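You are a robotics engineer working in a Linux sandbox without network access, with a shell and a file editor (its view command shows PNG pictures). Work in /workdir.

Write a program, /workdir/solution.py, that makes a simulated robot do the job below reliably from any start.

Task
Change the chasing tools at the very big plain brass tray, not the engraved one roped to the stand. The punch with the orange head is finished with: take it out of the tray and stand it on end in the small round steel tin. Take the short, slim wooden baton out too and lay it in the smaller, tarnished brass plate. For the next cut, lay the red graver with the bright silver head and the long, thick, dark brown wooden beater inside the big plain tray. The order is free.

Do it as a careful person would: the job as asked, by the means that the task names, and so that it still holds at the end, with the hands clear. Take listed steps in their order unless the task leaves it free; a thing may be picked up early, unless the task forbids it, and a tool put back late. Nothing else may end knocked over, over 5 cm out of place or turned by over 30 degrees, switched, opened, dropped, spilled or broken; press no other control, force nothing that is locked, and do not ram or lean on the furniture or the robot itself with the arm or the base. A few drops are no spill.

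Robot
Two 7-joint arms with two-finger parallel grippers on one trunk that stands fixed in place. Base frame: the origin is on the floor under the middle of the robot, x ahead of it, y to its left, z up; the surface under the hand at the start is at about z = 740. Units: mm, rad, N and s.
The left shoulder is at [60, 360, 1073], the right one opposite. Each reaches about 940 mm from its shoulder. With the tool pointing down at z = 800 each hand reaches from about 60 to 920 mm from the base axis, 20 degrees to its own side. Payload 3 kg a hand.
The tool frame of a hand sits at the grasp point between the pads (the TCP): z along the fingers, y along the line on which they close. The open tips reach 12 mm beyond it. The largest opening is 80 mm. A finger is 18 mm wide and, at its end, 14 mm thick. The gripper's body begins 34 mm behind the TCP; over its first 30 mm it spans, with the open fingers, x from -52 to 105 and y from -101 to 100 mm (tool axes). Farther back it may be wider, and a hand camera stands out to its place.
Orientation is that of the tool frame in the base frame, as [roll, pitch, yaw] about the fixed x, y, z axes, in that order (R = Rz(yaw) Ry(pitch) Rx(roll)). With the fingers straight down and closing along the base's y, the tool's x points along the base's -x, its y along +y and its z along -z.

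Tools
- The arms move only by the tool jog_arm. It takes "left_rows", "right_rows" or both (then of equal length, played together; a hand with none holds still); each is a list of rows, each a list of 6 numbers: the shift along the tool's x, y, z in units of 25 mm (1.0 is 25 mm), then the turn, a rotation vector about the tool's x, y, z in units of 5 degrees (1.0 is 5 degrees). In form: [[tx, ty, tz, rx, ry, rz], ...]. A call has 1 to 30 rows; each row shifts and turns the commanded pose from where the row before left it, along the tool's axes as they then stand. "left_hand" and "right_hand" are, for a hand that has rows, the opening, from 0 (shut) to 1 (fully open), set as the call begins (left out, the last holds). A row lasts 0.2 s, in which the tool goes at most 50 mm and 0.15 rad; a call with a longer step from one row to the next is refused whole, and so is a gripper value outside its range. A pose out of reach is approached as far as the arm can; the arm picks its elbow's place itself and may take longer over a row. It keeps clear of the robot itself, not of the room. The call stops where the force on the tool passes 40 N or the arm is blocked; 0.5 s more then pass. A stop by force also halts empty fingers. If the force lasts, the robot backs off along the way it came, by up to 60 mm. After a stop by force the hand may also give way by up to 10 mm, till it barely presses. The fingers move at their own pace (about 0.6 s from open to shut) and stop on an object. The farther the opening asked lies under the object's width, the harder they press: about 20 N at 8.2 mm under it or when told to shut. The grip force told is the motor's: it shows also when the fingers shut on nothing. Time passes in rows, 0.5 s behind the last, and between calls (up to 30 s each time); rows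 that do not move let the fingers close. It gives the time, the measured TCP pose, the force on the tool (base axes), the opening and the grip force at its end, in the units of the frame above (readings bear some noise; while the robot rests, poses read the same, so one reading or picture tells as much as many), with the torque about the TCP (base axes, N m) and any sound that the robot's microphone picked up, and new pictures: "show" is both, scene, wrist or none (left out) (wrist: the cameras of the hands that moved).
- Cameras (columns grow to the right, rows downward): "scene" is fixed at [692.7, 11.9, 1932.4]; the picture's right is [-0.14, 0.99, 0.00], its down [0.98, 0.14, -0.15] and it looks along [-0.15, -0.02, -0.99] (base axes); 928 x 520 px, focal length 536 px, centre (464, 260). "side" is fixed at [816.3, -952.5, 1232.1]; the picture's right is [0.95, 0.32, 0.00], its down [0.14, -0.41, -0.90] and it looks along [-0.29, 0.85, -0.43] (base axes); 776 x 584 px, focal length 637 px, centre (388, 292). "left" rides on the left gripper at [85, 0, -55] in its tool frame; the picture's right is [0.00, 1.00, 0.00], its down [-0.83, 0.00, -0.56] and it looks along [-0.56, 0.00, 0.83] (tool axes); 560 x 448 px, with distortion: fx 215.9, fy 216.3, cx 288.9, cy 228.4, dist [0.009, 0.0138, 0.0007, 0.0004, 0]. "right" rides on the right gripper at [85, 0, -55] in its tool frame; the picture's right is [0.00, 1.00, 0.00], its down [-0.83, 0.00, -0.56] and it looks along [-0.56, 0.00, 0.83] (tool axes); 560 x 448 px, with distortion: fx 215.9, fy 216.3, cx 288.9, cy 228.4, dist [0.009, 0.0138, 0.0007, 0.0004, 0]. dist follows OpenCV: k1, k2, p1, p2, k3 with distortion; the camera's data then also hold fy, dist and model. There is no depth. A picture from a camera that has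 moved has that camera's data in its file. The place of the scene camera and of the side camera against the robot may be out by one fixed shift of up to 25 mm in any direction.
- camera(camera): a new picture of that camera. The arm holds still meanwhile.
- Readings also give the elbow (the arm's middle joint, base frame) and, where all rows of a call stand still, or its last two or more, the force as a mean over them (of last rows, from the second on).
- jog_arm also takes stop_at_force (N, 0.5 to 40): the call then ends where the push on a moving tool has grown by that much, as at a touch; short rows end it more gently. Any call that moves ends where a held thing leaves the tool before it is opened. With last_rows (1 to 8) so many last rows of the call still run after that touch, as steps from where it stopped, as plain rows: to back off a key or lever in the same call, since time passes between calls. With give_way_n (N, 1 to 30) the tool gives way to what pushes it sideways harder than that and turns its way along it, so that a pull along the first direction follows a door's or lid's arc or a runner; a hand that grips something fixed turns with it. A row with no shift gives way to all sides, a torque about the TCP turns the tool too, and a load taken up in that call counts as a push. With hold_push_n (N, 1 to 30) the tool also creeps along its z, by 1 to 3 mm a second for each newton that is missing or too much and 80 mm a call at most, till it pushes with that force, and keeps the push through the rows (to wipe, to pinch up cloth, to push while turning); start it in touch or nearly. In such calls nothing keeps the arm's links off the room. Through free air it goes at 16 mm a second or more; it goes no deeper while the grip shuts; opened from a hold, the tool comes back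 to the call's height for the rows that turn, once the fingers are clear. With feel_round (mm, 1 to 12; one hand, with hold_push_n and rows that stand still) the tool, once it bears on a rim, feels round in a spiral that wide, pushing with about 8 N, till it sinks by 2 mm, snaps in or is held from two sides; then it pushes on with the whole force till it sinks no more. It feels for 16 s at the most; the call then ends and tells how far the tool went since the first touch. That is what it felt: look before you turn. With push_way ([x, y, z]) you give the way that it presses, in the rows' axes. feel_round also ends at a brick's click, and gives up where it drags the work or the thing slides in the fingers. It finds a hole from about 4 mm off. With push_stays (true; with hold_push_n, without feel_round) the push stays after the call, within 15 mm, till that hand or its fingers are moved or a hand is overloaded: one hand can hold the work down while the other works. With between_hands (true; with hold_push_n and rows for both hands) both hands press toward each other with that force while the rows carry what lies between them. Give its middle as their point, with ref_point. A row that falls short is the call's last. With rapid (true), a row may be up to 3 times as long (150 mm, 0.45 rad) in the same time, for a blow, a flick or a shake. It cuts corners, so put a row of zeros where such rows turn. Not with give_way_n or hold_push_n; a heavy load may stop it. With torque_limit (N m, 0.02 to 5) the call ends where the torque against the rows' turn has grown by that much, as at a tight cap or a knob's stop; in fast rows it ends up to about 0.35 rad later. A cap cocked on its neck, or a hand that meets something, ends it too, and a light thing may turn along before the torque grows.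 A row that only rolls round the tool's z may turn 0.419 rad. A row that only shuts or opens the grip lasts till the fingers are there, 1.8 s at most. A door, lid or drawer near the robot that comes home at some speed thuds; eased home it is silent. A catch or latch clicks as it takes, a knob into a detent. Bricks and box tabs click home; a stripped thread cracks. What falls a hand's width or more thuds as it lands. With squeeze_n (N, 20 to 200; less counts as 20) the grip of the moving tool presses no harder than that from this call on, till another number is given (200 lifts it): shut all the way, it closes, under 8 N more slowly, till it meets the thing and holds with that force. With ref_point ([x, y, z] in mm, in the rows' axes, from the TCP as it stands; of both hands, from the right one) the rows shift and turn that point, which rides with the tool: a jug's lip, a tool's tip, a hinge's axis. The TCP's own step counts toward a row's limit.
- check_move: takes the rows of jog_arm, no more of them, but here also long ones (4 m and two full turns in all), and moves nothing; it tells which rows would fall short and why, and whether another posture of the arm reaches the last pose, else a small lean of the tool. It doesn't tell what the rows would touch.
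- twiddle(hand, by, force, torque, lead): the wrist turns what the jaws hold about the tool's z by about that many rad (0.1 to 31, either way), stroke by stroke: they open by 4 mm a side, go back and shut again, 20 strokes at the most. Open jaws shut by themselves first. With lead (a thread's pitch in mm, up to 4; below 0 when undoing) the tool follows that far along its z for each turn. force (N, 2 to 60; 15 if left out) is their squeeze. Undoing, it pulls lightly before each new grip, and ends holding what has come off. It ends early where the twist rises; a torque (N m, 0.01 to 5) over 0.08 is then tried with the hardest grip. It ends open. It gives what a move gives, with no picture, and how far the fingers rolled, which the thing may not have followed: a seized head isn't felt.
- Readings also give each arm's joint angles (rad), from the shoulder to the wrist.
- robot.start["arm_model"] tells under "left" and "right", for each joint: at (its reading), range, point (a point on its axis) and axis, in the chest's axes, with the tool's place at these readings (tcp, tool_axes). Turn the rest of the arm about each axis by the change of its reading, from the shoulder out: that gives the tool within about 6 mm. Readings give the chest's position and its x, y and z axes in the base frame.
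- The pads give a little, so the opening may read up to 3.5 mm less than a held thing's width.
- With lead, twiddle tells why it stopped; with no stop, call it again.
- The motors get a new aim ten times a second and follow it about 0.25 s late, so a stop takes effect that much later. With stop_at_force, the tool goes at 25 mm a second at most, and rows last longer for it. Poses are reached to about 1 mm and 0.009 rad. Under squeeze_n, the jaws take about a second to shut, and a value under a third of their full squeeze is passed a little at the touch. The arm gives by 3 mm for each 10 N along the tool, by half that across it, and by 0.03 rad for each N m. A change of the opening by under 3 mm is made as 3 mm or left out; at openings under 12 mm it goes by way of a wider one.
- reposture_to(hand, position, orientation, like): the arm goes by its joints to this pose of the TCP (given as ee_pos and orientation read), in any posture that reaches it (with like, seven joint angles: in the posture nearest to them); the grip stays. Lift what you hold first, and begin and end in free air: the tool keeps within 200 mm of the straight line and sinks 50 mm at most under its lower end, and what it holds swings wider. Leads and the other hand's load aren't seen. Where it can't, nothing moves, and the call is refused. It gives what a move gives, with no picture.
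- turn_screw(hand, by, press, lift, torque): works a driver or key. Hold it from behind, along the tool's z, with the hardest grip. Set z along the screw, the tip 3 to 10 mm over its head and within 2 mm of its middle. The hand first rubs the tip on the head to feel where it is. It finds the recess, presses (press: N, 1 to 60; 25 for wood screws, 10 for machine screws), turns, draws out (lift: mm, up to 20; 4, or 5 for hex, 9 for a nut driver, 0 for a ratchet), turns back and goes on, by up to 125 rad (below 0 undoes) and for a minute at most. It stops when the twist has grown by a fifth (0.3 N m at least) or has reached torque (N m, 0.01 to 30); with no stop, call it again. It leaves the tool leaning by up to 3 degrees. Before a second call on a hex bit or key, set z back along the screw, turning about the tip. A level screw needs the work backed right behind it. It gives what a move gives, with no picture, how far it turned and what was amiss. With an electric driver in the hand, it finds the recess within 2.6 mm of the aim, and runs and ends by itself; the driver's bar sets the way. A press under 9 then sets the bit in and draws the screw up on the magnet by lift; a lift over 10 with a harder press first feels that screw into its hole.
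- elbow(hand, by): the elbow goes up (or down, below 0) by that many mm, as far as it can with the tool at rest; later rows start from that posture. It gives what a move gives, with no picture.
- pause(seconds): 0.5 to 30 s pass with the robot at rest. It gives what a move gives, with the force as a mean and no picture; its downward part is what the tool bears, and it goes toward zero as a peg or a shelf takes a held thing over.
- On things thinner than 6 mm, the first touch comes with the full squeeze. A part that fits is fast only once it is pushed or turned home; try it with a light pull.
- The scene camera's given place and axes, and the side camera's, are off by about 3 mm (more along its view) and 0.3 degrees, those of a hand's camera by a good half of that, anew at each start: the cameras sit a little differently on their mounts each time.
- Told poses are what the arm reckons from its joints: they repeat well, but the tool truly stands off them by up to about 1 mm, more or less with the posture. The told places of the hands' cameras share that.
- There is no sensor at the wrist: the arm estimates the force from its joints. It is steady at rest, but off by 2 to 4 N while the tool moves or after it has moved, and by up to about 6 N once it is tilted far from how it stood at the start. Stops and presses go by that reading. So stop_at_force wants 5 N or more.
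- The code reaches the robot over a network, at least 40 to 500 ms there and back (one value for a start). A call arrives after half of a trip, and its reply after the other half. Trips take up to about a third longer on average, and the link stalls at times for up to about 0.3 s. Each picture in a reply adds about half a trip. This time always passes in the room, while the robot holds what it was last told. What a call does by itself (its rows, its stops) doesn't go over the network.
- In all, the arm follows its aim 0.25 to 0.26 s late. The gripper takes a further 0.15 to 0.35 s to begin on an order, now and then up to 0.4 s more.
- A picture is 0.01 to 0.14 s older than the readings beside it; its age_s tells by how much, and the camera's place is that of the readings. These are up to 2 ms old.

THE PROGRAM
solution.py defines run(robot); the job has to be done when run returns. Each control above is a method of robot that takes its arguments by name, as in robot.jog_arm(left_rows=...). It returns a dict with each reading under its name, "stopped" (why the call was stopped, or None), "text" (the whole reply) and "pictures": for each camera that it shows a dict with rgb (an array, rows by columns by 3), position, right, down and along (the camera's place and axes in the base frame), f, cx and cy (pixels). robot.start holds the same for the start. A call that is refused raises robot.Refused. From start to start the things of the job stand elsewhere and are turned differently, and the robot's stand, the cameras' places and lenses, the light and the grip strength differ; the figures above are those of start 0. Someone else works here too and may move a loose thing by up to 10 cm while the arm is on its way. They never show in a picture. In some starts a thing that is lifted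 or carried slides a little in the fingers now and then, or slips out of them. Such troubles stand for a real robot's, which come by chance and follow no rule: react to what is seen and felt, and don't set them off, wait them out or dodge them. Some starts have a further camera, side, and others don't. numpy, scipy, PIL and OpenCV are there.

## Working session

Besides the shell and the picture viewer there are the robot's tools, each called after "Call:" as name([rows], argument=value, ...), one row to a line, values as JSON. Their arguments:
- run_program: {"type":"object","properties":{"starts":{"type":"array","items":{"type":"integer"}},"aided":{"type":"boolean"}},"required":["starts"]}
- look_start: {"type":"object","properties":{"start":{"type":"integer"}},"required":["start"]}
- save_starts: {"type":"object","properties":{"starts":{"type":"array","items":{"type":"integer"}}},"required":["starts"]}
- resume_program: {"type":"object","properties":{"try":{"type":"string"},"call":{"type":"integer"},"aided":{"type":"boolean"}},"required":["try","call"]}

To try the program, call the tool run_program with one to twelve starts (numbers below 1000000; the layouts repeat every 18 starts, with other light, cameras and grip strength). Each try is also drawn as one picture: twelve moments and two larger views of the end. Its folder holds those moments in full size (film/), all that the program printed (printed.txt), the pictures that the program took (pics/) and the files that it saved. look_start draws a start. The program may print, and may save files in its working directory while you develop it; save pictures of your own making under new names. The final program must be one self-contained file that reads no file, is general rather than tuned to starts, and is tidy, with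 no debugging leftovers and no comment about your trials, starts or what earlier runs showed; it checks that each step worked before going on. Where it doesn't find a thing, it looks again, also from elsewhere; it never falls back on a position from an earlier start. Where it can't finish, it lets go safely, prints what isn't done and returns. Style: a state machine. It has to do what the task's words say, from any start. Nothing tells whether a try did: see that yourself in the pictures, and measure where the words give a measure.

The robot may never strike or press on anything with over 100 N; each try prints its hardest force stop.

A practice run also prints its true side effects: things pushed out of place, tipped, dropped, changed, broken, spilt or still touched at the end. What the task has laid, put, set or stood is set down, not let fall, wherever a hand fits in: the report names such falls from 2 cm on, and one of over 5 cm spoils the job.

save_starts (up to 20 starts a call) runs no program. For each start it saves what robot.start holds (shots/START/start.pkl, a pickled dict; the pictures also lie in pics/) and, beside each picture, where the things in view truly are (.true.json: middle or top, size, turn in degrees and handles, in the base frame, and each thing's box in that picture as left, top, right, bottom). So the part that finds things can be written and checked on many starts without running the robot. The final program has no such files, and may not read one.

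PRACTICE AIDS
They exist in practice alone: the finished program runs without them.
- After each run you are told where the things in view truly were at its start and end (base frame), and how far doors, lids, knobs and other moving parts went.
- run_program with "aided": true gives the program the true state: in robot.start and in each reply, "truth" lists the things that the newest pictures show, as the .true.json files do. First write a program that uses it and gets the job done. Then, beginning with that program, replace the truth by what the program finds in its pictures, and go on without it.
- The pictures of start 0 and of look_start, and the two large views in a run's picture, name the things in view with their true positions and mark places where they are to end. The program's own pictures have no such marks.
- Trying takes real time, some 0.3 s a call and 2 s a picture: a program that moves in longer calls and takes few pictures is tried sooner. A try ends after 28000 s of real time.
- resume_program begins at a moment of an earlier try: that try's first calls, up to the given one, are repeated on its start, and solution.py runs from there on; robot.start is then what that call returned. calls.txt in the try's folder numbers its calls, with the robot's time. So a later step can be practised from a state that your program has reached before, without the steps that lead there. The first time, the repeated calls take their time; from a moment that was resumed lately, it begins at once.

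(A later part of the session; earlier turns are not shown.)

View /workdir/runs/028_start360010/film.png

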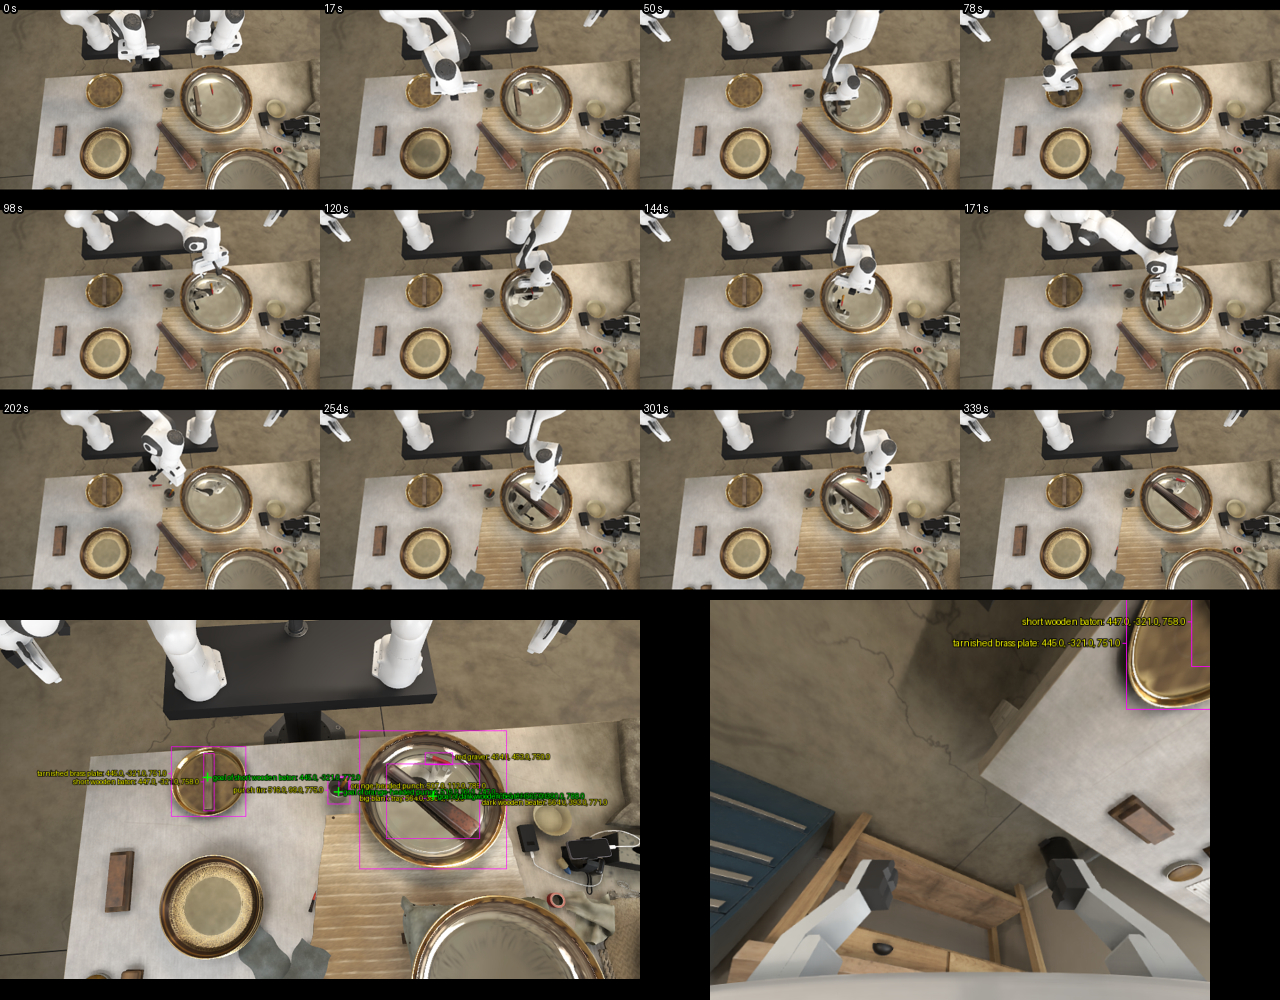

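```bash
cd /workdir && sed -n 430,860p solution.py
```

```text
    def travel(self, goal):
        """Take the empty hand over everything to the goal, with the arm in a fresh posture."""
        if not self.aim.differs(goal):
            return
        for leg in (self.raised(self.aim), self.swung(self.aim)):
            if leg.differs(self.aim, 5.0, 0.05):
                self.move(leg, opening=self.FULL_OPENING)
        self.swing(self.swung(goal))
        for leg in (self.raised(goal), goal):
            if leg.differs(self.aim):
                self.move(leg, opening=self.FULL_OPENING)

    def feel(self, goal, step):
        """Go toward the goal until something is touched; returns whether it was."""
        count = int(np.clip(np.ceil(np.linalg.norm(goal.at - self.aim.at) / step), 1, MAX_ROWS))
        return bool(self.jog([self.aim.toward(goal, (k + 1) / count) for k in range(count)], stop_at_force=7))

    def grip(self, opening):
        """Set the opening and wait for the fingers."""
        self.jog([self.aim] * 6, opening)

# -------------------------------------------------------------------- seeing

@dataclass(frozen=True)
class Tint:
    """A surface colour: it lies between two points (log red/green, log green/blue)."""
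    pale: tuple
    deep: tuple
    spread: float
    lightness: tuple = (-9.0, 9.0)      # log, against the picture's median

    def likeness(self, colour):
        offset, way = colour[..., :2] - np.float32(self.pale), np.float32(self.deep) - np.float32(self.pale)
        offset -= np.clip(offset @ way / (way @ way), 0, 1)[..., None] * way
        shade = colour[..., 2] - np.clip(colour[..., 2], *self.lightness)
        return np.exp(-0.5 * (np.sum(offset ** 2, -1) / self.spread ** 2 + (shade / 0.2) ** 2))


ORANGE = Tint((0.27, 0.5), (0.39, 1.05), 0.07)
RED = Tint((0.65, -0.02), (1.25, -0.09), 0.11)
SILVER = Tint((-0.05, -0.06), (0.03, 0.06), 0.04, (-0.4, 9))
WOOD = Tint((0.06, 0.05), (0.15, 0.16), 0.02, (-0.55, 0.3))
DARK_WOOD = Tint((-0.04, -0.11), (0.18, 0.02), 0.035)
RUST = Tint((0.12, -0.03), (0.45, 0.2), 0.04)
BRASS = Tint((0.16, 0.22), (0.17, 0.36), 0.035)
GOLD = Tint((0.24, 0.42), (0.33, 0.62), 0.06)
SHADED_STEEL = Tint((0.0, 0.03), (0.08, 0.18), 0.05, (-9, -0.45))


@dataclass
class Pattern:
    """What a thing looks like, as points in its own frame: along, across, up."""
    patches: list           # (tint, points, weight): where a colour is, or is not
    outline: np.ndarray     # points on its edges
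    normals: np.ndarray     # the way outward at each
    girth: np.ndarray       # half the thing's height at each
    roundness: float        # of its section, from 0 (square) to 1
    cell: float             # of the coarse search
    least: float            # the score that tells that it is there
    glimpse: float          # the least share of its outline to judge by


@dataclass(order=True)
class Sighting:
    fit: float              # the score over the pattern's least
    spot: Spot = field(compare=False)


def rod_pattern(profile, roundness, bands, least):
    """profile lists (along, width, height); bands lists (tint, from, to, weight), the middle's first."""
    stations, widths, heights = np.array(profile, float).T
    length, margin = np.ptp(stations), 0.3 * widths.max() + 2

    def points(along, across, beyond, up):
        along, across = (grid.ravel() for grid in np.meshgrid(along, across))
        across = across * np.interp(along, stations, widths) / 2 + np.sign(across) * beyond
        return np.c_[along, across, up * np.interp(along, stations, heights)]

    patches = []
    for tint, first, last, weight in bands:
        inside = points(np.linspace(first + 1, last - 1, 14), (-0.6, 0, 0.6), 0, 0.8)
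        past = points(np.array([first - margin, last + margin]), (-0.6, -0.2, 0.2, 0.6), 0, 0.5)
        beside = points(np.linspace(first, last, 12), (-1, 1), margin, 0.5)
        patches += [(tint, inside, weight)] + [(tint, np.vstack([past, beside]), -weight)] * (tint is not SILVER)
    sides = points(np.linspace(stations[0] + length / 40, stations[-1] - length / 40, 20), (-1, 1), 0, 0.5)
    blunt = [end for end, width in zip(stations[[0, -1]], widths[[0, -1]]) if width > 5]
    ends = points(np.array(blunt), np.linspace(-0.6, 0.6, 7), 0, 0.5)
    outline, normals = np.vstack([sides, ends]), np.sign(np.vstack([sides * [0, 1, 0], ends * [1, 0, 0]]))
    return Pattern(patches, outline, normals, outline[:, 2], roundness, length / 45, least, 0.5)


def circle(radius, height, count):
    angles = np.linspace(0, 2 * np.pi, count, endpoint=False)
    return np.c_[radius * np.cos(angles), radius * np.sin(angles), np.full(count, float(height))]


def vessel_pattern(rim, patches, cell, least, glimpse):
    """rim is the (radius, height) of its plainest edge; patches lists (tint, radii, height, weight)."""
    patches = [(tint, np.vstack([circle(radius, height, 36) for radius in radii]), weight)
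               for tint, radii, height, weight in patches]
    return Pattern(patches, circle(*rim, 90), circle(1, 0, 90), np.zeros(90), 0.0, cell, least, glimpse)


PATTERNS = {
    TRAY: vessel_pattern((226, 64), ((GOLD, (220,), 64, 0.5), (GOLD, (204, 236), 64, -0.5)), 4.0, 0.55, 0.13),
    PLATE: vessel_pattern((119, 19), ((BRASS, (35, 65, 90), 7, 0.5), (BRASS, (138,), 0, -0.5)), 3.5, 0.6, 0.3),
    TIN: vessel_pattern((31.6, 70.5), ((SHADED_STEEL, (12, 24), 70, 0.4),), 2.0, 0.62, 0.35),
    PUNCH: rod_pattern(((-41, 13.5, 14), (0, 11, 12), (20, 9, 11), (32, 3, 10)), 1.0,
                       ((ORANGE, -42, 1, 0.6), (RED, 1, 29, 0.4)), 1.0),
    GRAVER: rod_pattern(((-49, 15, 15), (-24, 14, 14), (28, 9, 11), (39, 2, 9)), 1.0,
                        ((RED, -25, 33, 0.8), (SILVER, -49, -25, 0.3)), 0.95),
    BATON: rod_pattern(((-98, 21, 21), (0, 25.5, 22), (98, 21, 21)), 0.3, ((WOOD, -98, 98, 1.0),), 0.95),
    BEATER: rod_pattern(((-168, 34, 26), (-60, 35, 30), (0, 42, 36), (60, 50, 37), (168, 57, 40)), 0.3,
                        ((DARK_WOOD, -140, 50, 0.65), (RUST, 75, 166, 0.35)), 0.88),
}
PUNCH_BAND = (0.5, 34.5)    # where the punch is red
WORK_AREA = np.array([[200.0, -680.0], [1080.0, 760.0]])
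EDGE_SCALE = 0.1        # the change of colour per pixel that counts as half an edge


def log_colours(rgb):
    return np.log(cv2.GaussianBlur(rgb.astype(np.float32), (0, 0), 0.7) + 4)


def colour_cast(picture):
    """The cast of a hand's camera, from the white body of the hand at the foot of its picture."""
    white = np.median(log_colours(picture["rgb"])[-23:-3, 200:-200], axis=(0, 1))
    return white - white[1]


def edge_tensor(colour):
    """The structure tensor (xx, xy, yy) of a colour picture."""
    scaled = colour * np.float32([2, 2, 1])
    dx, dy = (cv2.Sobel(scaled, cv2.CV_32F, *order, scale=0.125) for order in ((1, 0), (0, 1)))
    return np.dstack([np.sum(a * b, -1) for a, b in ((dx, dx), (dx, dy), (dy, dy))])


class View:
    """A picture of a hand's camera, with the hand itself masked."""

    def __init__(self, picture, cast, pose, opening):
        self.pose = pose
        self.position = np.array(picture["position"], float)
        self.axes = np.array([picture["right"], picture["down"], picture["along"]], float).T
        self.focal = np.array([picture["f"], picture.get("fy", picture["f"])])
        self.centre = np.array([picture["cx"], picture["cy"]])
        self.distortion = picture.get("dist", np.zeros(5))
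        red, green, blue = np.moveaxis(log_colours(picture["rgb"]) - cast, -1, 0)
        self.colour = np.dstack([red - green, green - blue, green - np.median(green[:len(green) * 5 // 8])])
        self.edges = edge_tensor(self.colour)
        self.clear = np.zeros(green.shape, np.float32)
        self.clear[3:len(green) * 7 // 8, 3:-3] = 1
        finger = np.vstack([box_points((-11, 11), (-2, 17), (-10, 14)), box_points((-14, 14), (4, 36), (-36, -26))])
        finger[:, 1] += opening / 2
        self.clear *= self.mask(finger) * self.mask(finger * [1, -1, 1])

    def mask(self, shape):
        """0 where a convex shape, given in the tool's axes, is in the way; else 1."""
        points = self.pose.to_base(shape)
        pixels = np.clip(self.project(points[(points - self.position) @ self.axes[:, 2] > 15]), -2000, 2000)
        return cv2.fillConvexPoly(np.ones_like(self.clear), cv2.convexHull(pixels.astype(np.int32)), 0)

    def past(self, hold):
        """The view with the hand's load masked too."""
        view = copy.copy(self)
        view.clear = self.clear * self.mask(hold.bulk())
        return view

    def project(self, points):
        local = (points - self.position) @ self.axes
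        x, y = np.moveaxis(np.clip(local[..., :2] / np.maximum(local[..., 2:], 1e-3), -3, 3), -1, 0)
        k1, k2, p1, p2, k3 = self.distortion
        r2 = x * x + y * y
        gain = 1 + r2 * (k1 + r2 * (k2 + r2 * k3))
        bent = (x * gain + 2 * p1 * x * y + p2 * (r2 + 2 * x * x), y * gain + p1 * (r2 + 2 * y * y) + 2 * p2 * x * y)
        return (np.stack(bent, -1) * self.focal + self.centre).astype(np.float32)

    def sample(self, picture, points):
        """The picture's values at a 2-d array of points, and how well each point is seen, from 0 to 1."""
        pixels = self.project(points)
        steepness = np.maximum(unit(self.position - points)[..., 2], 0)
        seen = cv2.remap(self.clear, pixels, None, cv2.INTER_NEAREST) * steepness ** 3
        return cv2.remap(picture, pixels, None, cv2.INTER_LINEAR), seen.astype(np.float32)


def placed(points, trials, directions=False):
    """A thing's points in the base frame, for each trial (x, y, z, yaw, slope in x, slope in y)."""
    x, y, z, yaw, slope_x, slope_y = trials.T[..., None]
    cos, sin = np.cos(np.radians(yaw)), np.sin(np.radians(yaw))
    dx, dy = cos * points[:, 0] - sin * points[:, 1], sin * points[:, 0] + cos * points[:, 1]
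    turned = np.stack([dx, dy, points[:, 2] + slope_x * dx + slope_y * dy], -1)
    return turned if directions else turned + trials[:, None, :3]


def outline_match(pattern, view, trials):
    """How plainly an edge runs along the outline at each of its points, and how well these are seen."""
    points, normals = placed(pattern.outline, trials), placed(pattern.normals, trials, True)
    tangents, ray = np.cross(UP, normals), points - view.position
    slant = np.abs(np.sum(ray * normals, -1) / ray[..., 2])
    widening = (1 - pattern.roundness) * slant + pattern.roundness * (np.hypot(1, slant) - 1)
    points = points + (pattern.girth * widening)[..., None] * normals
    tensor, seen = view.sample(view.edges, points)
    u, v = np.moveaxis(unit(view.project(points + tangents) - view.project(points) + 1e-6), -1, 0)
    xx, xy, yy = np.moveaxis(tensor, -1, 0)
    crosswise, lengthwise = (np.sqrt(np.maximum(change, 0)) for change in (
        xx * v * v - 2 * xy * u * v + yy * u * u, xx * u * u + 2 * xy * u * v + yy * v * v))
    return (crosswise - lengthwise) / (crosswise + lengthwise + EDGE_SCALE), seen


def match(pattern, views, trials):
    """The score of each trial placing, and the share of its outline that some view shows."""
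    def mean(samples):
        values, seen = (np.concatenate(parts, axis=1) for parts in zip(*samples))
        return np.sum(values * seen, 1) / (np.sum(seen, 1) + 0.01 * seen.shape[1] / len(views))

    outlines = [outline_match(pattern, view, trials) for view in views]
    score = mean(outlines)
    for tint, points, weight in pattern.patches:
        samples = (view.sample(view.colour, placed(points, trials)) for view in views)
        score += weight * mean((tint.likeness(colour), seen) for colour, seen in samples)
    return score, np.mean(np.max([seen for _, seen in outlines], axis=0) > 0.05, axis=1)


def refine(pattern, views, start, spread, rounds=9):
    """Climb from a rough placing to the best one near it; returns it with its score and its share in view."""
    random, middle, spread = np.random.default_rng(0), np.array(start, float), np.array(spread, float)
    for _ in range(rounds):
        trials = middle + spread * random.standard_normal((120, len(middle)))
        best = trials[np.argsort(match(pattern, views, trials)[0])[-12:]]
        middle, spread = best.mean(0), 0.4 * spread + 0.6 * best.std(0)
    return middle, *np.ravel(match(pattern, views, middle[None]))


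def search(pattern, views, area, level, yaws, count):
    """The likeliest rough placings (x, y, yaw) in an area, from the views laid flat at the thing's height."""
    cell, reach = pattern.cell, np.abs(pattern.outline[:, :2]).max() + 40
    xs, ys = (np.arange(low - reach, high + reach, cell) for low, high in area.T)
    grid = np.stack([*np.meshgrid(xs, ys), np.full((len(ys), len(xs)), level + pattern.outline[:, 2].mean())], -1)
    tints = list(dict.fromkeys(tint for tint, _, _ in pattern.patches))
    layers, weights = 0, 0.02
    for view in views:
        colour, seen = view.sample(view.colour, grid)
        xx, xy, yy = np.moveaxis(cv2.GaussianBlur(edge_tensor(colour), (0, 0), 0.7), -1, 0)
        strength = xx + yy + EDGE_SCALE ** 2 / 2
        maps = [(xx - yy) / strength, 2 * xy / strength, *(tint.likeness(colour) for tint in tints)]
        layers, weights = layers + np.array(maps) * seen, weights + seen
    layers = layers / weights
    inside = np.all((grid[..., :2] >= area[0]) & (grid[..., :2] <= area[1]), axis=-1)
    if len(yaws) > 1:
        inside &= ndimage.maximum_filter(layers[2], 5) > 0.4
    seeds, scores = np.flatnonzero(inside), []
    for yaw in yaws:
        trial = np.array([[0, 0, 0, yaw, 0, 0]], float)
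        twice = 2 * np.arctan2(*placed(pattern.normals, trial, True)[0].T[1::-1])
        probes = [(0, pattern.outline, np.cos(twice)), (1, pattern.outline, np.sin(twice))]
        probes += [(2 + tints.index(tint), points, np.full(len(points), weight))
                   for tint, points, weight in pattern.patches]
        scores.append(0)
        for layer, points, weight in probes:
            offsets = np.rint(placed(points, trial)[0, :, :2] / cell).astype(int) @ [1, len(xs)]
            scores[-1] += layers[layer].take(seeds[:, None] + offsets) @ np.float32(weight / len(points))
    best = np.full(inside.shape, -9.0)
    best.flat[seeds] = np.max(scores, axis=0)
    peaks = np.flatnonzero((best == ndimage.maximum_filter(best, 9)).flat[seeds])
    return [(*grid.reshape(-1, 3)[seeds[k], :2], yaws[np.argmax([score[k] for score in scores])])
            for k in sorted(peaks, key=lambda k: -best.flat[seeds[k]])[:count]]


def stands_in_tin(views, tin):
    """Whether the punch's orange head shows in the mouth of the tin."""
    mouth = tin.at + np.stack([circle(radius, TIN.height, 90) for radius in range(6, 31, 2)])
    shares = []
    for view in views:
        colour, seen = view.sample(view.colour, mouth)
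        shares.append(np.mean(ORANGE.likeness(colour) * (seen > 0)))
    return max(shares) > 0.012


def sightings(thing, views, bench, near=None):
    """Where the views may show the thing, on the whole bench or near a Spot; the best fit comes first."""
    if thing is PUNCH and TIN in bench and stands_in_tin(views, bench[TIN]):
        return [Sighting(np.inf, Spot(bench[TIN].at, on_end=True))]
    pattern, is_rod, stereo = PATTERNS[thing], isinstance(thing, Rod), len(views) > 1
    area = WORK_AREA if near is None else np.clip(near.at[:2] + [[-140], [140]], *WORK_AREA)
    yaws = np.arange(0, 360, 7.5) if is_rod else [0.0]
    found = []
    for x, y, yaw in search(pattern, views, area, TABLE + 5 * is_rod, yaws, 3):
        start = bench.rest((x, y), yaw) if is_rod else Spot(np.array([x, y, TABLE]))
        if near is not None and not is_rod:
            start.slope = near.slope
        tilt = 0.02 * stereo * (thing is TRAY)
        spread = (pattern.cell, pattern.cell, 0, 3 * is_rod, tilt, tilt)
        for turn in (0, 180)[:1 + is_rod]:
            best, score, share = refine(pattern, views, (*start.at, yaw + turn, *start.slope), spread)
            if share > pattern.glimpse:
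                found.append(Sighting(score / pattern.least, Spot(best[:3], wrap(best[3]), best[4:])))
    found.sort(reverse=True)
    return [one for k, one in enumerate(found) if all(apart(one.spot.at, other.spot.at) > 25 for other in found[:k])]


def share_in_view(thing, view, spot):
    return match(PATTERNS[thing], [view], np.array([[*spot.at, spot.yaw, *spot.slope]]))[1][0]


def inspect_punch(hold, view):
    """How the punch really sits in the fingers, from the ends of its red band; None if that is not seen.

    It can only slide along itself and turn about the line on which the jaws close.
    """
    jaws = np.array([0.0, 1.0, 0.0])
    along = np.arange(-30, 80, 0.2)
    strip = hold.point(along) + np.multiply.outer(np.arange(-3, 3.1, 0.5), jaws)[:, None]
    colour, _ = view.sample(view.colour, view.pose.to_base(strip))
    runs, count = ndimage.label(np.max(colour[..., 0] - colour[..., 1], axis=0) > 0.35)
    if not count:
        return None
    band = along[runs == np.argmax(np.bincount(runs)[1:]) + 1]
    eye, pivot = (view.position - view.pose.at) @ view.pose.axes, hold.point(hold.grasp.along)
    normals = np.cross(hold.point(band[[0, -1]]) - eye, jaws)
    ways = Rotation.from_rotvec(np.outer(np.arange(-40, 40, 0.5), jaws), degrees=True).apply(hold.direction)
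    reaches = normals @ (eye - pivot) / (ways @ normals.T)
    misfit = np.abs(reaches[:, 1] - reaches[:, 0] - np.ptp(PUNCH_BAND))
    best = np.argmin(misfit)
    middle = pivot + (reaches[best, 0] - PUNCH_BAND[0]) * ways[best]
    return replace(hold, middle=middle, direction=ways[best]) if misfit[best] < 1 else None

# ------------------------------------------------------------------ planning

SAFE_GAPS = (10.0, 4.0)     # room kept round the hand: a roomy plan is tried first
PUNCH_LEAN = 12.0           # the punch is stood leaning toward the wall it will rest on
PUNCH_FOOT = 5.0            # and its point goes this far off the tin's middle


@dataclass
class Grasp:
    """A way to hold a lying rod.

    along is the place on the rod, flip is 180 where the hand's camera is on
    the working end's side, and skew is the turn that the closing jaws give the rod.
    """
    hand: str
    along: float
    flip: float
    pitch: float
    roll: float
    skew: float
    cost: float

    def opening(self, rod):
        skew = np.radians(abs(self.skew))
        across = (rod.width(self.along) + 2 * FINGER_HALF_WIDTH * np.sin(skew)) / np.cos(skew)
        return float(min(Arm.FULL_OPENING, across + (34 if rod is BEATER else 24)))

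    def pose(self, rod, spot, taking):
        """The hand's pose when it takes the rod from the spot, or lays it there: as deep as the fingers go."""
        pose = Pose(spot.along(self.along), spot.yaw + self.flip + taking * self.skew, self.pitch, taking * self.roll)
        return pose.moved((tip_depth(replace(pose, roll=self.roll), self.opening(rod)) + 1) * UP)


def grasps(rod, final):
    """The grasps worth trying, best first; final ones suit the way to the rod's home."""
    if rod is BEATER:
        # Held on the handle's side of its balance, the handle comes to rest against the hand.
        ways = [(along, flip, pitch, 0, skew, (10 - along) / 20 + 5 * (flip == 0) + abs(skew) / 2)
                for along in range(10, -101 if final else -141, -10)
                for flip, pitch in ((180, along / 25 - 23), (0, 16)) for skew in (0, -8, 8)]
    elif rod is PUNCH and final:
        ways = [(-37, 180, pitch, 0, skew, (35 + pitch) / 4 + abs(skew) / 10)
                for pitch in (-35, -30, -25) for skew in (0, -15, 15, -30, 30)]
    elif rod is BATON:
        ways = [(along, flip, pitch, roll, skew, abs(along) / 10 + abs(pitch) / 12 + abs(roll) / 12 + abs(skew) / 8)
                for along, flip, pitch, roll, skew in itertools.product(
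                    (0, -18, 18), (0, 180), (0, -12, 12, -24), (0, -6, 6), (0, -15, 15))]
    else:
        ways = [(along, flip, pitch, 0, skew, abs(along + 12) / 15 + abs(pitch) / 20 + abs(skew) / 15)
                for along, flip, pitch, skew in itertools.product(
                    (-12, -24, -35, 2, 16), (0, 180), (0, -15, -30, 15), (0, -15, 15, -30, 30, -45, 45))]
    return sorted((Grasp(hand, *way) for way in ways for hand in HANDS), key=lambda grasp: grasp.cost)


@dataclass
class Hold:
    """A rod in a hand: its middle and its direction, in the tool's axes."""
    rod: Rod
    grasp: Grasp
    middle: np.ndarray
    direction: np.ndarray

    @classmethod
    def of(cls, rod, grasp, spot):
        pose = grasp.pose(rod, spot, False)
        ends = spot.along(np.array([-0.5, 0.5]) * rod.length) + np.outer(rod.heights, UP) / 2
        ends = (ends - pose.at) @ pose.axes
        return cls(rod, grasp, ends.mean(0), unit(ends[1] - ends[0]))

    def point(self, along):
        return self.middle + np.multiply.outer(along, self.direction)

    def bulk(self):
        """Points round the rod, with room for its sag."""
        along = np.linspace(-0.53, 0.53, 40) * self.rod.length
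        radii = self.rod.width(along)[:, None] / 2 + 4
        return np.vstack([self.point(along) + radii * way for way in np.vstack([np.eye(3), -np.eye(3)])])


@dataclass
class Plan:
    grasp: Grasp
    take: Pose
    put: Pose
    stage: Spot = None      # where the rod is laid on the way, if it cannot go straight home


class Planner:
    """Chooses a hand, a grasp and a place that are within reach and clear of the other things."""

    def __init__(self, arms, bench):
        self.arms, self.bench = arms, bench
        self.setbacks = collections.Counter()       # by rod, hand and flip

    def fits(self, hand, pose, opening, rod, gap, fingers_ignore=()):
        """Whether the arm reaches the pose and the hand has room there."""
        model = self.arms[hand].model
        if model.overreach(pose):
            return False
        body = pose.to_base(HAND_BODY)
        return (body[:, 2].min() > TABLE + TRAY.floor + gap and self.bench.clearance(body, (rod,)) > gap
                and self.bench.clearance(pose.to_base(finger_points(opening)), (rod, *fingers_ignore)) > gap / 2
                and model.posture(pose) is not None)
```

```bash
cd /workdir && sed -n 860,1290p solution.py
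```

```text
    def is_free(self, rod, spot, gap, ignore=(TRAY, PLATE)):
        """Whether the rod can lie there without touching the other things."""
        points = spot.along(np.linspace(-0.5, 0.5, 30) * rod.length)
        return self.bench.clearance(points, (rod, *ignore)) > max(rod.widths) / 2 + gap

    def home_spots(self, rod, near_yaw):
        """Free places for a rod that is laid in its vessel, the least turned first."""
        middle = self.bench[rod.home].at
        places = [middle] if rod is not GRAVER else [middle + 100 * heading(way) for way in range(0, 360, 30)]
        turns = sorted(range(-180, 181, 10 if rod is not GRAVER else 30), key=abs)
        spots = (self.bench.rest(place, near_yaw + turn) for turn in turns for place in places)
        return (spot for spot in spots if self.is_free(rod, spot, 25))

    def stand_pose(self, hold, yaw):
        """The hand's pose with the punch's point just over the tin's floor."""
        tin = self.bench[TIN]
        pitch = np.degrees(np.arctan2(hold.direction[0], hold.direction[2])) - PUNCH_LEAN
        pose = Pose(tin.at + (TIN.floor + 2) * UP + PUNCH_FOOT * heading(yaw), yaw, pitch)
        return pose.moved(-pose.axes @ hold.point(PUNCH.length / 2))

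    def put_home(self, hold, near_yaw, gap):
        """A pose that sets the held rod down in its vessel, or None; the hand comes with that yaw."""
        rod, grasp = hold.rod, hold.grasp
        arm = self.arms[grasp.hand]
        if rod is PUNCH:
            sideways = arm.model.azimuth(self.bench[TIN].at) - 80 * arm.side
            yaws = sorted(near_yaw + np.arange(-200, 201, 10), key=lambda yaw: abs(wrap(yaw - sideways)))
            poses = (self.stand_pose(hold, yaw) for yaw in yaws)
            return next((pose for pose in poses if pose.at[2] > TABLE + TIN.height + 8
                         and self.fits(arm.hand, pose, 18, rod, gap, (TIN,))), None)
        poses = (grasp.pose(rod, spot, False) for spot in self.home_spots(rod, near_yaw - grasp.flip))
        return next((pose for pose in poses if self.fits(arm.hand, pose, grasp.opening(rod), rod, gap)), None)

    def put(self, hold, near_yaw):
        return next(filter(None, (self.put_home(hold, near_yaw, gap) for gap in SAFE_GAPS)), None)

    def takes(self, rod, spot, final, gap, prefer=None):
        """The grasps that fit at the spot, best first, each with its pose."""
        def cost(grasp):
            model = self.arms[grasp.hand].model
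            twist = abs(wrap(spot.yaw + grasp.flip - model.azimuth(spot.at)))
            strain = np.maximum(np.abs(apart([spot.at, self.bench[rod.home].at], model.shoulder) - 520) - 130, 0)
            kept = (prefer is not None and grasp.hand == prefer.grasp.hand
                    and abs(wrap(spot.yaw + grasp.flip - prefer.take.yaw)) < 90)
            setbacks = self.setbacks[rod, grasp.hand, grasp.flip]
            return grasp.cost + twist / 300 + np.sum((strain / 170) ** 2) - 1.5 * kept + setbacks
        for grasp in sorted(grasps(rod, final), key=cost):
            if not grasp.skew or self.is_free(rod, spot.turned(grasp.skew, grasp.along), gap, ()):
                pose = self.arms[grasp.hand].model.unwound(grasp.pose(rod, spot, True))
                if self.fits(grasp.hand, pose, grasp.opening(rod), rod, gap):
                    yield grasp, pose

    def direct(self, rod, spot, gap, prefer=None):
        tried = set()
        for grasp, take in self.takes(rod, spot, True, gap, prefer):
            kind = (grasp.hand, grasp.along, grasp.flip, grasp.pitch)
            if kind not in tried:
                tried.add(kind)
                put = self.put_home(Hold.of(rod, grasp, spot), take.yaw, gap)
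                if put:
                    return Plan(grasp, take, put)
        return None

    def stages(self, rod):
        """Places where a rod may be laid on its way, to be taken again in a better grasp."""
        spot = self.bench[rod]
        if rod is BEATER and self.bench.vessel_at(spot.at) is None:
            nearer = [self.bench.rest(spot.at + pull * heading(spot.yaw + 180 + turn), spot.yaw)
                      for pull in (60, 100, 140) for turn in (0, -30, 30, -60, 60, 180)]
            return [stage for stage in nearer
                    if self.bench.clearance(stage.along(np.linspace(-0.5, 0.5, 30) * rod.length), (rod,)) > 35]
        if TRAY not in self.bench:
            return []
        # A round, tapered tool stays put on the tray's sloping floor with its point uphill.
        tray, room = self.bench[TRAY], TRAY.floor_radius - rod.length / 2
        turns = (0,) if rod is PUNCH else (0, 180, -90, 90, -45, 135)
        places = [tray.at] + [tray.at + 0.6 * room * heading(way) for way in (-90, -135, -45, 180, 0, 90)]
        return [self.bench.rest(place, bearing(tray.slope) + turn) for place in places for turn in turns]

    def staged(self, rod, gap, prefer):
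        for stage in self.stages(rod):
            if self.is_free(rod, stage, gap) and self.direct(rod, stage, gap):
                for grasp, take in itertools.islice(self.takes(rod, self.bench[rod], False, gap, prefer), 40):
                    put = self.arms[grasp.hand].model.unwound(grasp.pose(rod, stage, False))
                    if abs(put.yaw - take.yaw) <= 180 and self.fits(grasp.hand, put, grasp.opening(rod), rod, gap):
                        return Plan(grasp, take, put, stage)
        return None

    def plan(self, rod, prefer=None):
        straight = (self.direct(rod, self.bench[rod], gap, prefer) for gap in SAFE_GAPS)
        by_stage = (self.staged(rod, gap, prefer) for gap in SAFE_GAPS)
        return next(filter(None, itertools.chain(straight, by_stage)), None)



# ------------------------------------------------------------------- the job

class State(enum.Enum):
    SURVEY = enum.auto()
    CHOOSE = enum.auto()
    APPROACH = enum.auto()
    GRASP = enum.auto()
    CARRY = enum.auto()
    AIM = enum.auto()
    SET_DOWN = enum.auto()
    CONFIRM = enum.auto()
    RECOVER = enum.auto()
    FINISH = enum.auto()
    END = enum.auto()


LOAD_HEIGHT = 865.0         # of the underside of what is carried
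MAX_TRIES = 7               # for each rod
MAX_TROUBLES = 16
PLAIN_FIT = 1.1             # a sighting from afar that needs no close look
EXPECTED_FIT = 0.85         # enough where the thing was last seen or put
FAINT_FIT = 0.7             # still worth a close look
# Where the hands' cameras look over the bench from: hand, x, y, yaw, pitch.
SURVEYS = (
    (("left", 440, 380, 0, -15), ("left", 560, 140, 0, -5),
     ("right", 440, -340, 0, -15), ("right", 600, -80, 0, -5)),
    (("left", 580, 420, -30, -15), ("left", 420, 60, 20, -20),
     ("right", 560, -400, 30, -15), ("right", 440, -60, -20, -20)),
)


class Job:
    """The state machine: each state's method does its step, checks it and returns the next state."""

    def __init__(self, robot):
        self.robot = robot
        self.arms = {hand: Arm(robot, hand) for hand in HANDS}
        self.casts = {hand: colour_cast(robot.start["pictures"][hand]) for hand in HANDS}
        self.bench = Bench()
        self.planner = Planner(self.arms, self.bench)
        self.surveyed = False           # nothing has been touched since the last survey
        self.laid = set()               # the rods that a hand has set down at home
        self.tries = dict.fromkeys(RODS, 0)
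        self.troubles = 0
        self.rod = self.plan = self.hold = None

    def run(self):
        state = State.SURVEY
        while state is not State.END:
            try:
                state = getattr(self, state.name.lower())()
            except (Trouble, self.robot.Refused) as trouble:
                print(f"{state.name}: {trouble}")
                self.troubles += 1
                state = State.RECOVER if self.troubles < MAX_TROUBLES + 4 else State.END
        for rod in RODS:
            if not self.bench.is_home(rod):
                print(f"Not done: the {rod.name} is not seen in the {rod.home.name}.")

    # ---- helpers

    @property
    def arm(self):
        return self.arms[self.plan.grasp.hand]

    def park(self, arm):
        arm.travel(Pose(np.array([230.0, 650.0 * arm.side, 1100.0]), 55.0 * arm.side))

    def make_way(self, hand):
        self.park(self.arms["left" if hand == "right" else "right"])

    def look(self, arm):
        picture = self.robot.camera(camera=arm.hand)["pictures"][arm.hand]
        return View(picture, self.casts[arm.hand], arm.pose, arm.opening)

    def look_from(self, hand, pose):
        self.make_way(hand)
        self.arms[hand].travel(pose)
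        return self.look(self.arms[hand])

    def look_closely(self, point):
        """A view from straight over a point of the bench, or None if no hand gets there."""
        arms = sorted(self.arms.values(), key=lambda arm: apart(point, arm.model.shoulder))
        for turn, arm in itertools.product((0, 180, 90, -90), arms):
            pose = arm.model.unwound(Pose(point, arm.model.azimuth(point) + turn, -25))
            pose = pose.moved(point + 260 * UP - pose.to_base(CAMERA))
            if arm.model.posture(pose) is not None:
                return self.look_from(arm.hand, pose)
        return None

    def seek(self, thing, views):
        """Where a survey's views show the thing, or None; doubtful places get a close look."""
        best = Sighting(1.0, None)
        for sighting in sightings(thing, views, self.bench):
            best = max(best, sighting)
            if best.fit < PLAIN_FIT and sighting.fit > FAINT_FIT and (view := self.look_closely(sighting.spot.at)):
                best = max([best, *sightings(thing, [view], self.bench, sighting.spot)])
        return best.spot

    def find(self, thing, view, slack=0.0):
        """Look for a thing near its last place and note a shift of more than the slack; returns whether it is seen."""
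        known = self.bench[thing]
        for sighting in sightings(thing, [view.past(self.hold) if self.hold else view], self.bench, known):
            shift = apart(sighting.spot.at, known.at)
            if sighting.fit > (EXPECTED_FIT if shift < 20 else 1):
                if shift >= slack:
                    self.bench.shift(thing, sighting.spot)
                return True
        return False

    def misses(self, vessel, view, share, exact=False):
        """Whether the view should show that share of the vessel, and does not."""
        expected = share_in_view(vessel, view.past(self.hold) if self.hold else view, self.bench[vessel])
        return expected > share and not self.find(vessel, view, 0.0 if exact else 6 + vessel.radius / 10)

    def follow(self, rod, view):
        """Follow the rod and the vessels that are well in view; returns whether they are all there."""
        lost = [self.misses(vessel, view, 0.7) for vessel in VESSELS if vessel in self.bench]
        return self.find(rod, view) and not any(lost)

    def is_holding(self):
        width = self.hold.rod.width(self.hold.grasp.along)
        return 0.45 * width < self.arm.opening < 1.25 * width + 4

    def check_hold(self):
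        if not self.is_holding():
            raise Trouble(f"the {self.rod.name} has slipped out")

    def replan_put(self):
        put = self.planner.put(self.hold, self.plan.put.yaw)
        if put is None:
            raise Trouble(f"there is no way to set the {self.rod.name} down")
        self.plan.put = put

    def over(self, pose):
        """The pose raised so that the held rod passes over everything."""
        ends = pose.to_base(self.hold.point(np.array([-0.5, 0.5]) * self.rod.length))
        lowest = min(ends[:, 2].min() - max(self.rod.heights) / 2, pose.to_base(HAND_BODY)[:, 2].min())
        return pose.moved((LOAD_HEIGHT - lowest) * UP)

    def aside(self, pose):
        """The pose drawn sideways toward the shoulder, for a look past the fingers."""
        across = heading(pose.yaw + 90)
        inward = np.sign(across @ (self.arm.model.shoulder - pose.at))
        return self.arm.model.within_reach(pose.moved(60 * inward * across))

    def lookout(self, height):
        """A pose that high over the take, shifted along the rod till the camera shows both its ends."""
        rod, take, ahead, poses = self.rod, self.plan.take, heading(self.plan.take.yaw), []
        for pitch in (take.pitch, take.pitch - 10):
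            pose = replace(take, pitch=pitch).moved(height * UP)
            eye = pose.to_base(CAMERA) - self.bench[rod].at - max(rod.heights) * UP
            nearest, farthest = eye @ ahead + eye[2] * np.tan(np.radians(np.minimum(pitch + FIELD_OF_VIEW, 80)))
            poses.append(pose.moved(min(max(0.0, rod.length / 2 - farthest), -rod.length / 2 - nearest) * ahead))
        return self.arm.model.within_reach(min(poses, key=self.arm.model.overreach))

    def sink(self, goal, near, relief):
        """Go down past the goal, slowly near it, till something touches, and ease off; returns the height left."""
        arm = self.arm
        if not arm.feel(goal.moved(near * UP), 5.0):
            arm.feel(goal.moved(-(near + 3) * UP), 1.0)
        left = arm.pose.at[2] - goal.at[2]
        arm.move(arm.pose.moved(relief * UP))
        return left

    def let_go(self):
        """Open the fingers and draw the hand back."""
        arm, hold = self.arm, self.hold
        in_tin = hold.rod is PUNCH and not self.plan.stage
        arm.grip(max(arm.opening, hold.rod.width(hold.grasp.along)) + (5 if in_tin else 16))
        self.hold = None
        arm.move(arm.aim.moved(50 * (unit(UP - arm.aim.axes[:, 2]) if in_tin else UP)), step=15)

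    # ---- states

    def survey(self):
        """Look over the whole bench, and again from elsewhere if something is missing."""
        for stations in SURVEYS:
            views = [self.look_from(hand, Pose(np.array([x, y, 1100.0]), yaw, pitch))
                     for hand, x, y, yaw, pitch in stations]
            if stations is SURVEYS[0]:
                self.bench.clear()
            for thing in VESSELS + RODS:
                if thing not in self.bench and (spot := self.seek(thing, views)):
                    self.bench[thing] = spot
            if len(self.bench) == len(VESSELS + RODS):
                break
        self.surveyed = True
        return State.CHOOSE

    def choose(self):
        """Plan for the next rod that is not yet set down at home; with none left, look the bench over."""
        for rod in RODS:
            known = rod in self.bench and rod.home in self.bench
            done = self.bench.is_home(rod) and (rod in self.laid or rod is PUNCH)
            if known and not done and self.tries[rod] < MAX_TRIES and (plan := self.planner.plan(rod)):
                self.rod, self.plan, self.surveyed = rod, plan, False
                self.tries[rod] += 1
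                return State.APPROACH
        return State.FINISH if self.surveyed else State.SURVEY

    def approach(self):
        """Come down over the rod, looking at it on the way and following it."""
        for look in range(4):
            before, arm = self.plan, self.arm
            self.make_way(arm.hand)
            hover = self.lookout(max(80, min(130, 0.6 * self.rod.length))) if look else self.aside(self.lookout(190))
            if look and apart(arm.aim.at, hover.at) < 90 and abs(arm.aim.yaw - hover.yaw) < 50:
                arm.move(hover)
            else:
                arm.travel(hover)
            if not self.follow(self.rod, self.look(arm)):
                print(f"The {self.rod.name} or a vessel is not where it was.")
                return State.SURVEY
            plan = self.planner.plan(self.rod, before)
            if plan is None:
                return State.SURVEY
            self.plan = plan
            if look and self.arm is arm and not plan.take.differs(before.take, 20, 0.3):
                return State.GRASP
        return State.CHOOSE

    def grasp(self):
        """Feel down round the rod, shut the fingers on it and lift it."""
        rod, arm, grasp, take = self.rod, self.arm, self.plan.grasp, self.plan.take
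        arm.move(take.moved((rod.heights[1] + 30) * UP), step=20, opening=grasp.opening(rod))
        if self.sink(take, near=6, relief=1.0) > 8:
            raise Trouble(f"the fingers met something over the {rod.name}")
        arm.grip(0)
        self.hold = Hold.of(rod, grasp, self.bench[rod])
        self.laid.discard(rod)
        if not self.is_holding():
            raise Trouble(f"the fingers missed the {rod.name}")
        arm.move(arm.aim.moved(25 * UP), step=8)
        self.check_hold()
        return State.CARRY

    def carry(self):
        """Lift the rod over everything and take it to its place."""
        arm, put = self.arm, self.plan.put
        arm.move(self.over(arm.aim), step=20)
        if self.rod is BEATER and apart(arm.aim.at, put.at) > 150:
            # The long load leaves and enters the open bench lengthwise, clear of what stands at the back.
            for pose in [self.over(pose) for pose in (arm.aim, put) if self.bench.vessel_at(pose.at) is None]:
                back = heading(pose.yaw)
                arm.move(pose.moved(170 * back * np.sign(back @ (arm.model.shoulder - pose.at))), step=25)
        self.check_hold()
        return State.SET_DOWN if self.plan.stage else State.AIM

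    def aim(self):
        """Look at the vessel once more, and at how the punch sits in the fingers, till the place is settled."""
        rod, arm, plan, taken = self.rod, self.arm, self.plan, self.hold
        for _ in range(4):
            before = plan.put
            lookout = self.over(self.aside(replace(before, pitch=0)) if rod is PUNCH else before)
            for rise in (0, 110):
                arm.move(arm.model.within_reach(lookout.moved(rise * UP)), step=25)
                self.check_hold()
                if not self.misses(rod.home, self.look(arm), 1.2 * PATTERNS[rod.home].glimpse, exact=rod is PUNCH):
                    break
            else:
                raise Trouble(f"the {rod.home.name} is not where it was")
            self.replan_put()
            if rod is PUNCH:
                before = plan.put
                arm.move(self.over(before), step=25)
                self.check_hold()
                view = self.look(arm)
                self.hold = inspect_punch(taken, view) or taken
                if self.hold is taken:
                    raise Trouble("the punch sits badly in the fingers")
                if self.misses(TIN, view, 0.42):
                    continue
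                self.replan_put()
            if not plan.put.differs(before, 25, 0.3):
                return State.SET_DOWN
        raise Trouble(f"the {rod.home.name} does not stay put")

    def set_down(self):
        """Lower the rod until it bears on its place, then let go."""
        rod, arm, plan = self.rod, self.arm, self.plan
        standing = rod is PUNCH and not plan.stage
        arm.move(self.over(plan.put), step=25)
        if not standing:
            arm.move(plan.put.moved(45 * UP), step=20)
        left = self.sink(plan.put, near=12, relief=1.8)
        self.check_hold()
        if left > 20:
            raise Trouble(f"the {rod.name} met something over its place")
        lying = self.bench.rest(arm.pose.to_base(self.hold.middle), arm.pose.yaw - plan.grasp.flip)
        self.let_go()
        self.bench[rod] = Spot(self.bench[TIN].at, on_end=True) if standing else lying
        if not plan.stage:
            self.laid.add(rod)
        return State.CONFIRM

    def confirm(self):
        """See that the rod has stayed where it was put."""
        arm, rod = self.arm, self.rod
        pose = arm.raised(arm.aim)
        if self.bench[rod].on_end:
            arm.move(pose)
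            pose = replace(pose, pitch=-10)
        arm.move(pose, opening=Arm.FULL_OPENING)
        seen = self.follow(rod, self.look(arm))
        as_planned = self.plan.put is not self.plan.take and (self.plan.stage or self.bench.is_home(rod))
        return State.CHOOSE if seen and as_planned else State.SURVEY

    def recover(self):
        """Lay a held rod back where it came from, or failing that on what is under it; then start afresh."""
        for arm in self.arms.values():
            arm.aim = arm.pose
        if self.plan and not self.surveyed:
            self.planner.setbacks[self.rod, self.plan.grasp.hand, self.plan.grasp.flip] += 1
        if self.hold:
            arm = self.arm
            arm.jog([arm.aim] * 3)
            if self.is_holding() and self.plan.put is not self.plan.take:
                self.plan = replace(self.plan, put=self.plan.take, stage=self.bench[self.rod])
                return State.CARRY
            if self.is_holding():
                arm.feel(arm.aim.at_height(TABLE + 10), 5.0)
            self.let_go()
        return State.SURVEY if self.troubles < MAX_TROUBLES else State.FINISH

    def finish(self):
        for arm in self.arms.values():
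            self.park(arm)
        return State.END


def run(robot):
    Job(robot).run()
```

```bash
cd /workdir && ls runs/028_start360010/film runs/028_start360010/pics | head -70 && python3 - <<'E'
from PIL import Image
import glob
p=sorted(glob.glob('runs/028_start360010/pics/*.png'))
ims=[Image.open(x).convert('RGB') for x in p[-6:]]
W=Image.new('RGB',(560*3,448*2))
for k,i in enumerate(ims): W.paste(i,((k%3)*560,(k//3)*448))
W.save('v/m.png'); print(p[-6:])
E
```

```text
runs/028_start360010/film:
00_0s.png
01_17s.png
02_50s.png
03_78s.png
04_98s.png
05_120s.png
06_144s.png
07_171s.png
08_202s.png
09_254s.png
10_301s.png
11_339s.png

runs/028_start360010/pics:
000_left.json
000_left.png
000_right.json
000_right.png
000_scene.json
000_scene.png
000_side.json
000_side.png
004_left.json
004_left.png
006_left.json
006_left.png
010_right.json
010_right.png
013_right.json
013_right.png
019_left.json
019_left.png
021_left.json
021_left.png
034_left.json
034_left.png
046_left.json
046_left.png
053_right.json
053_right.png
060_left.json
060_left.png
080_left.json
080_left.png
087_right.json
087_right.png
089_right.json
089_right.png
100_right.json
100_right.png
102_right.json
102_right.png
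113_right.json
113_right.png
119_left.json
119_left.png
122_left.json
122_left.png
133_left.json
133_left.png
144_left.json
144_left.png
148_left.json
148_left.png
150_left.json
150_left.png
161_left.json
161_left.png
171_left.json
['runs/028_start360010/pics/161_left.png', 'runs/028_start360010/pics/171_left.png', 'runs/028_start360010/pics/174_left.png', 'runs/028_start360010/pics/176_left.png', 'runs/028_start360010/pics/180_right.png', 'runs/028_start360010/pics/182_right.png']
```

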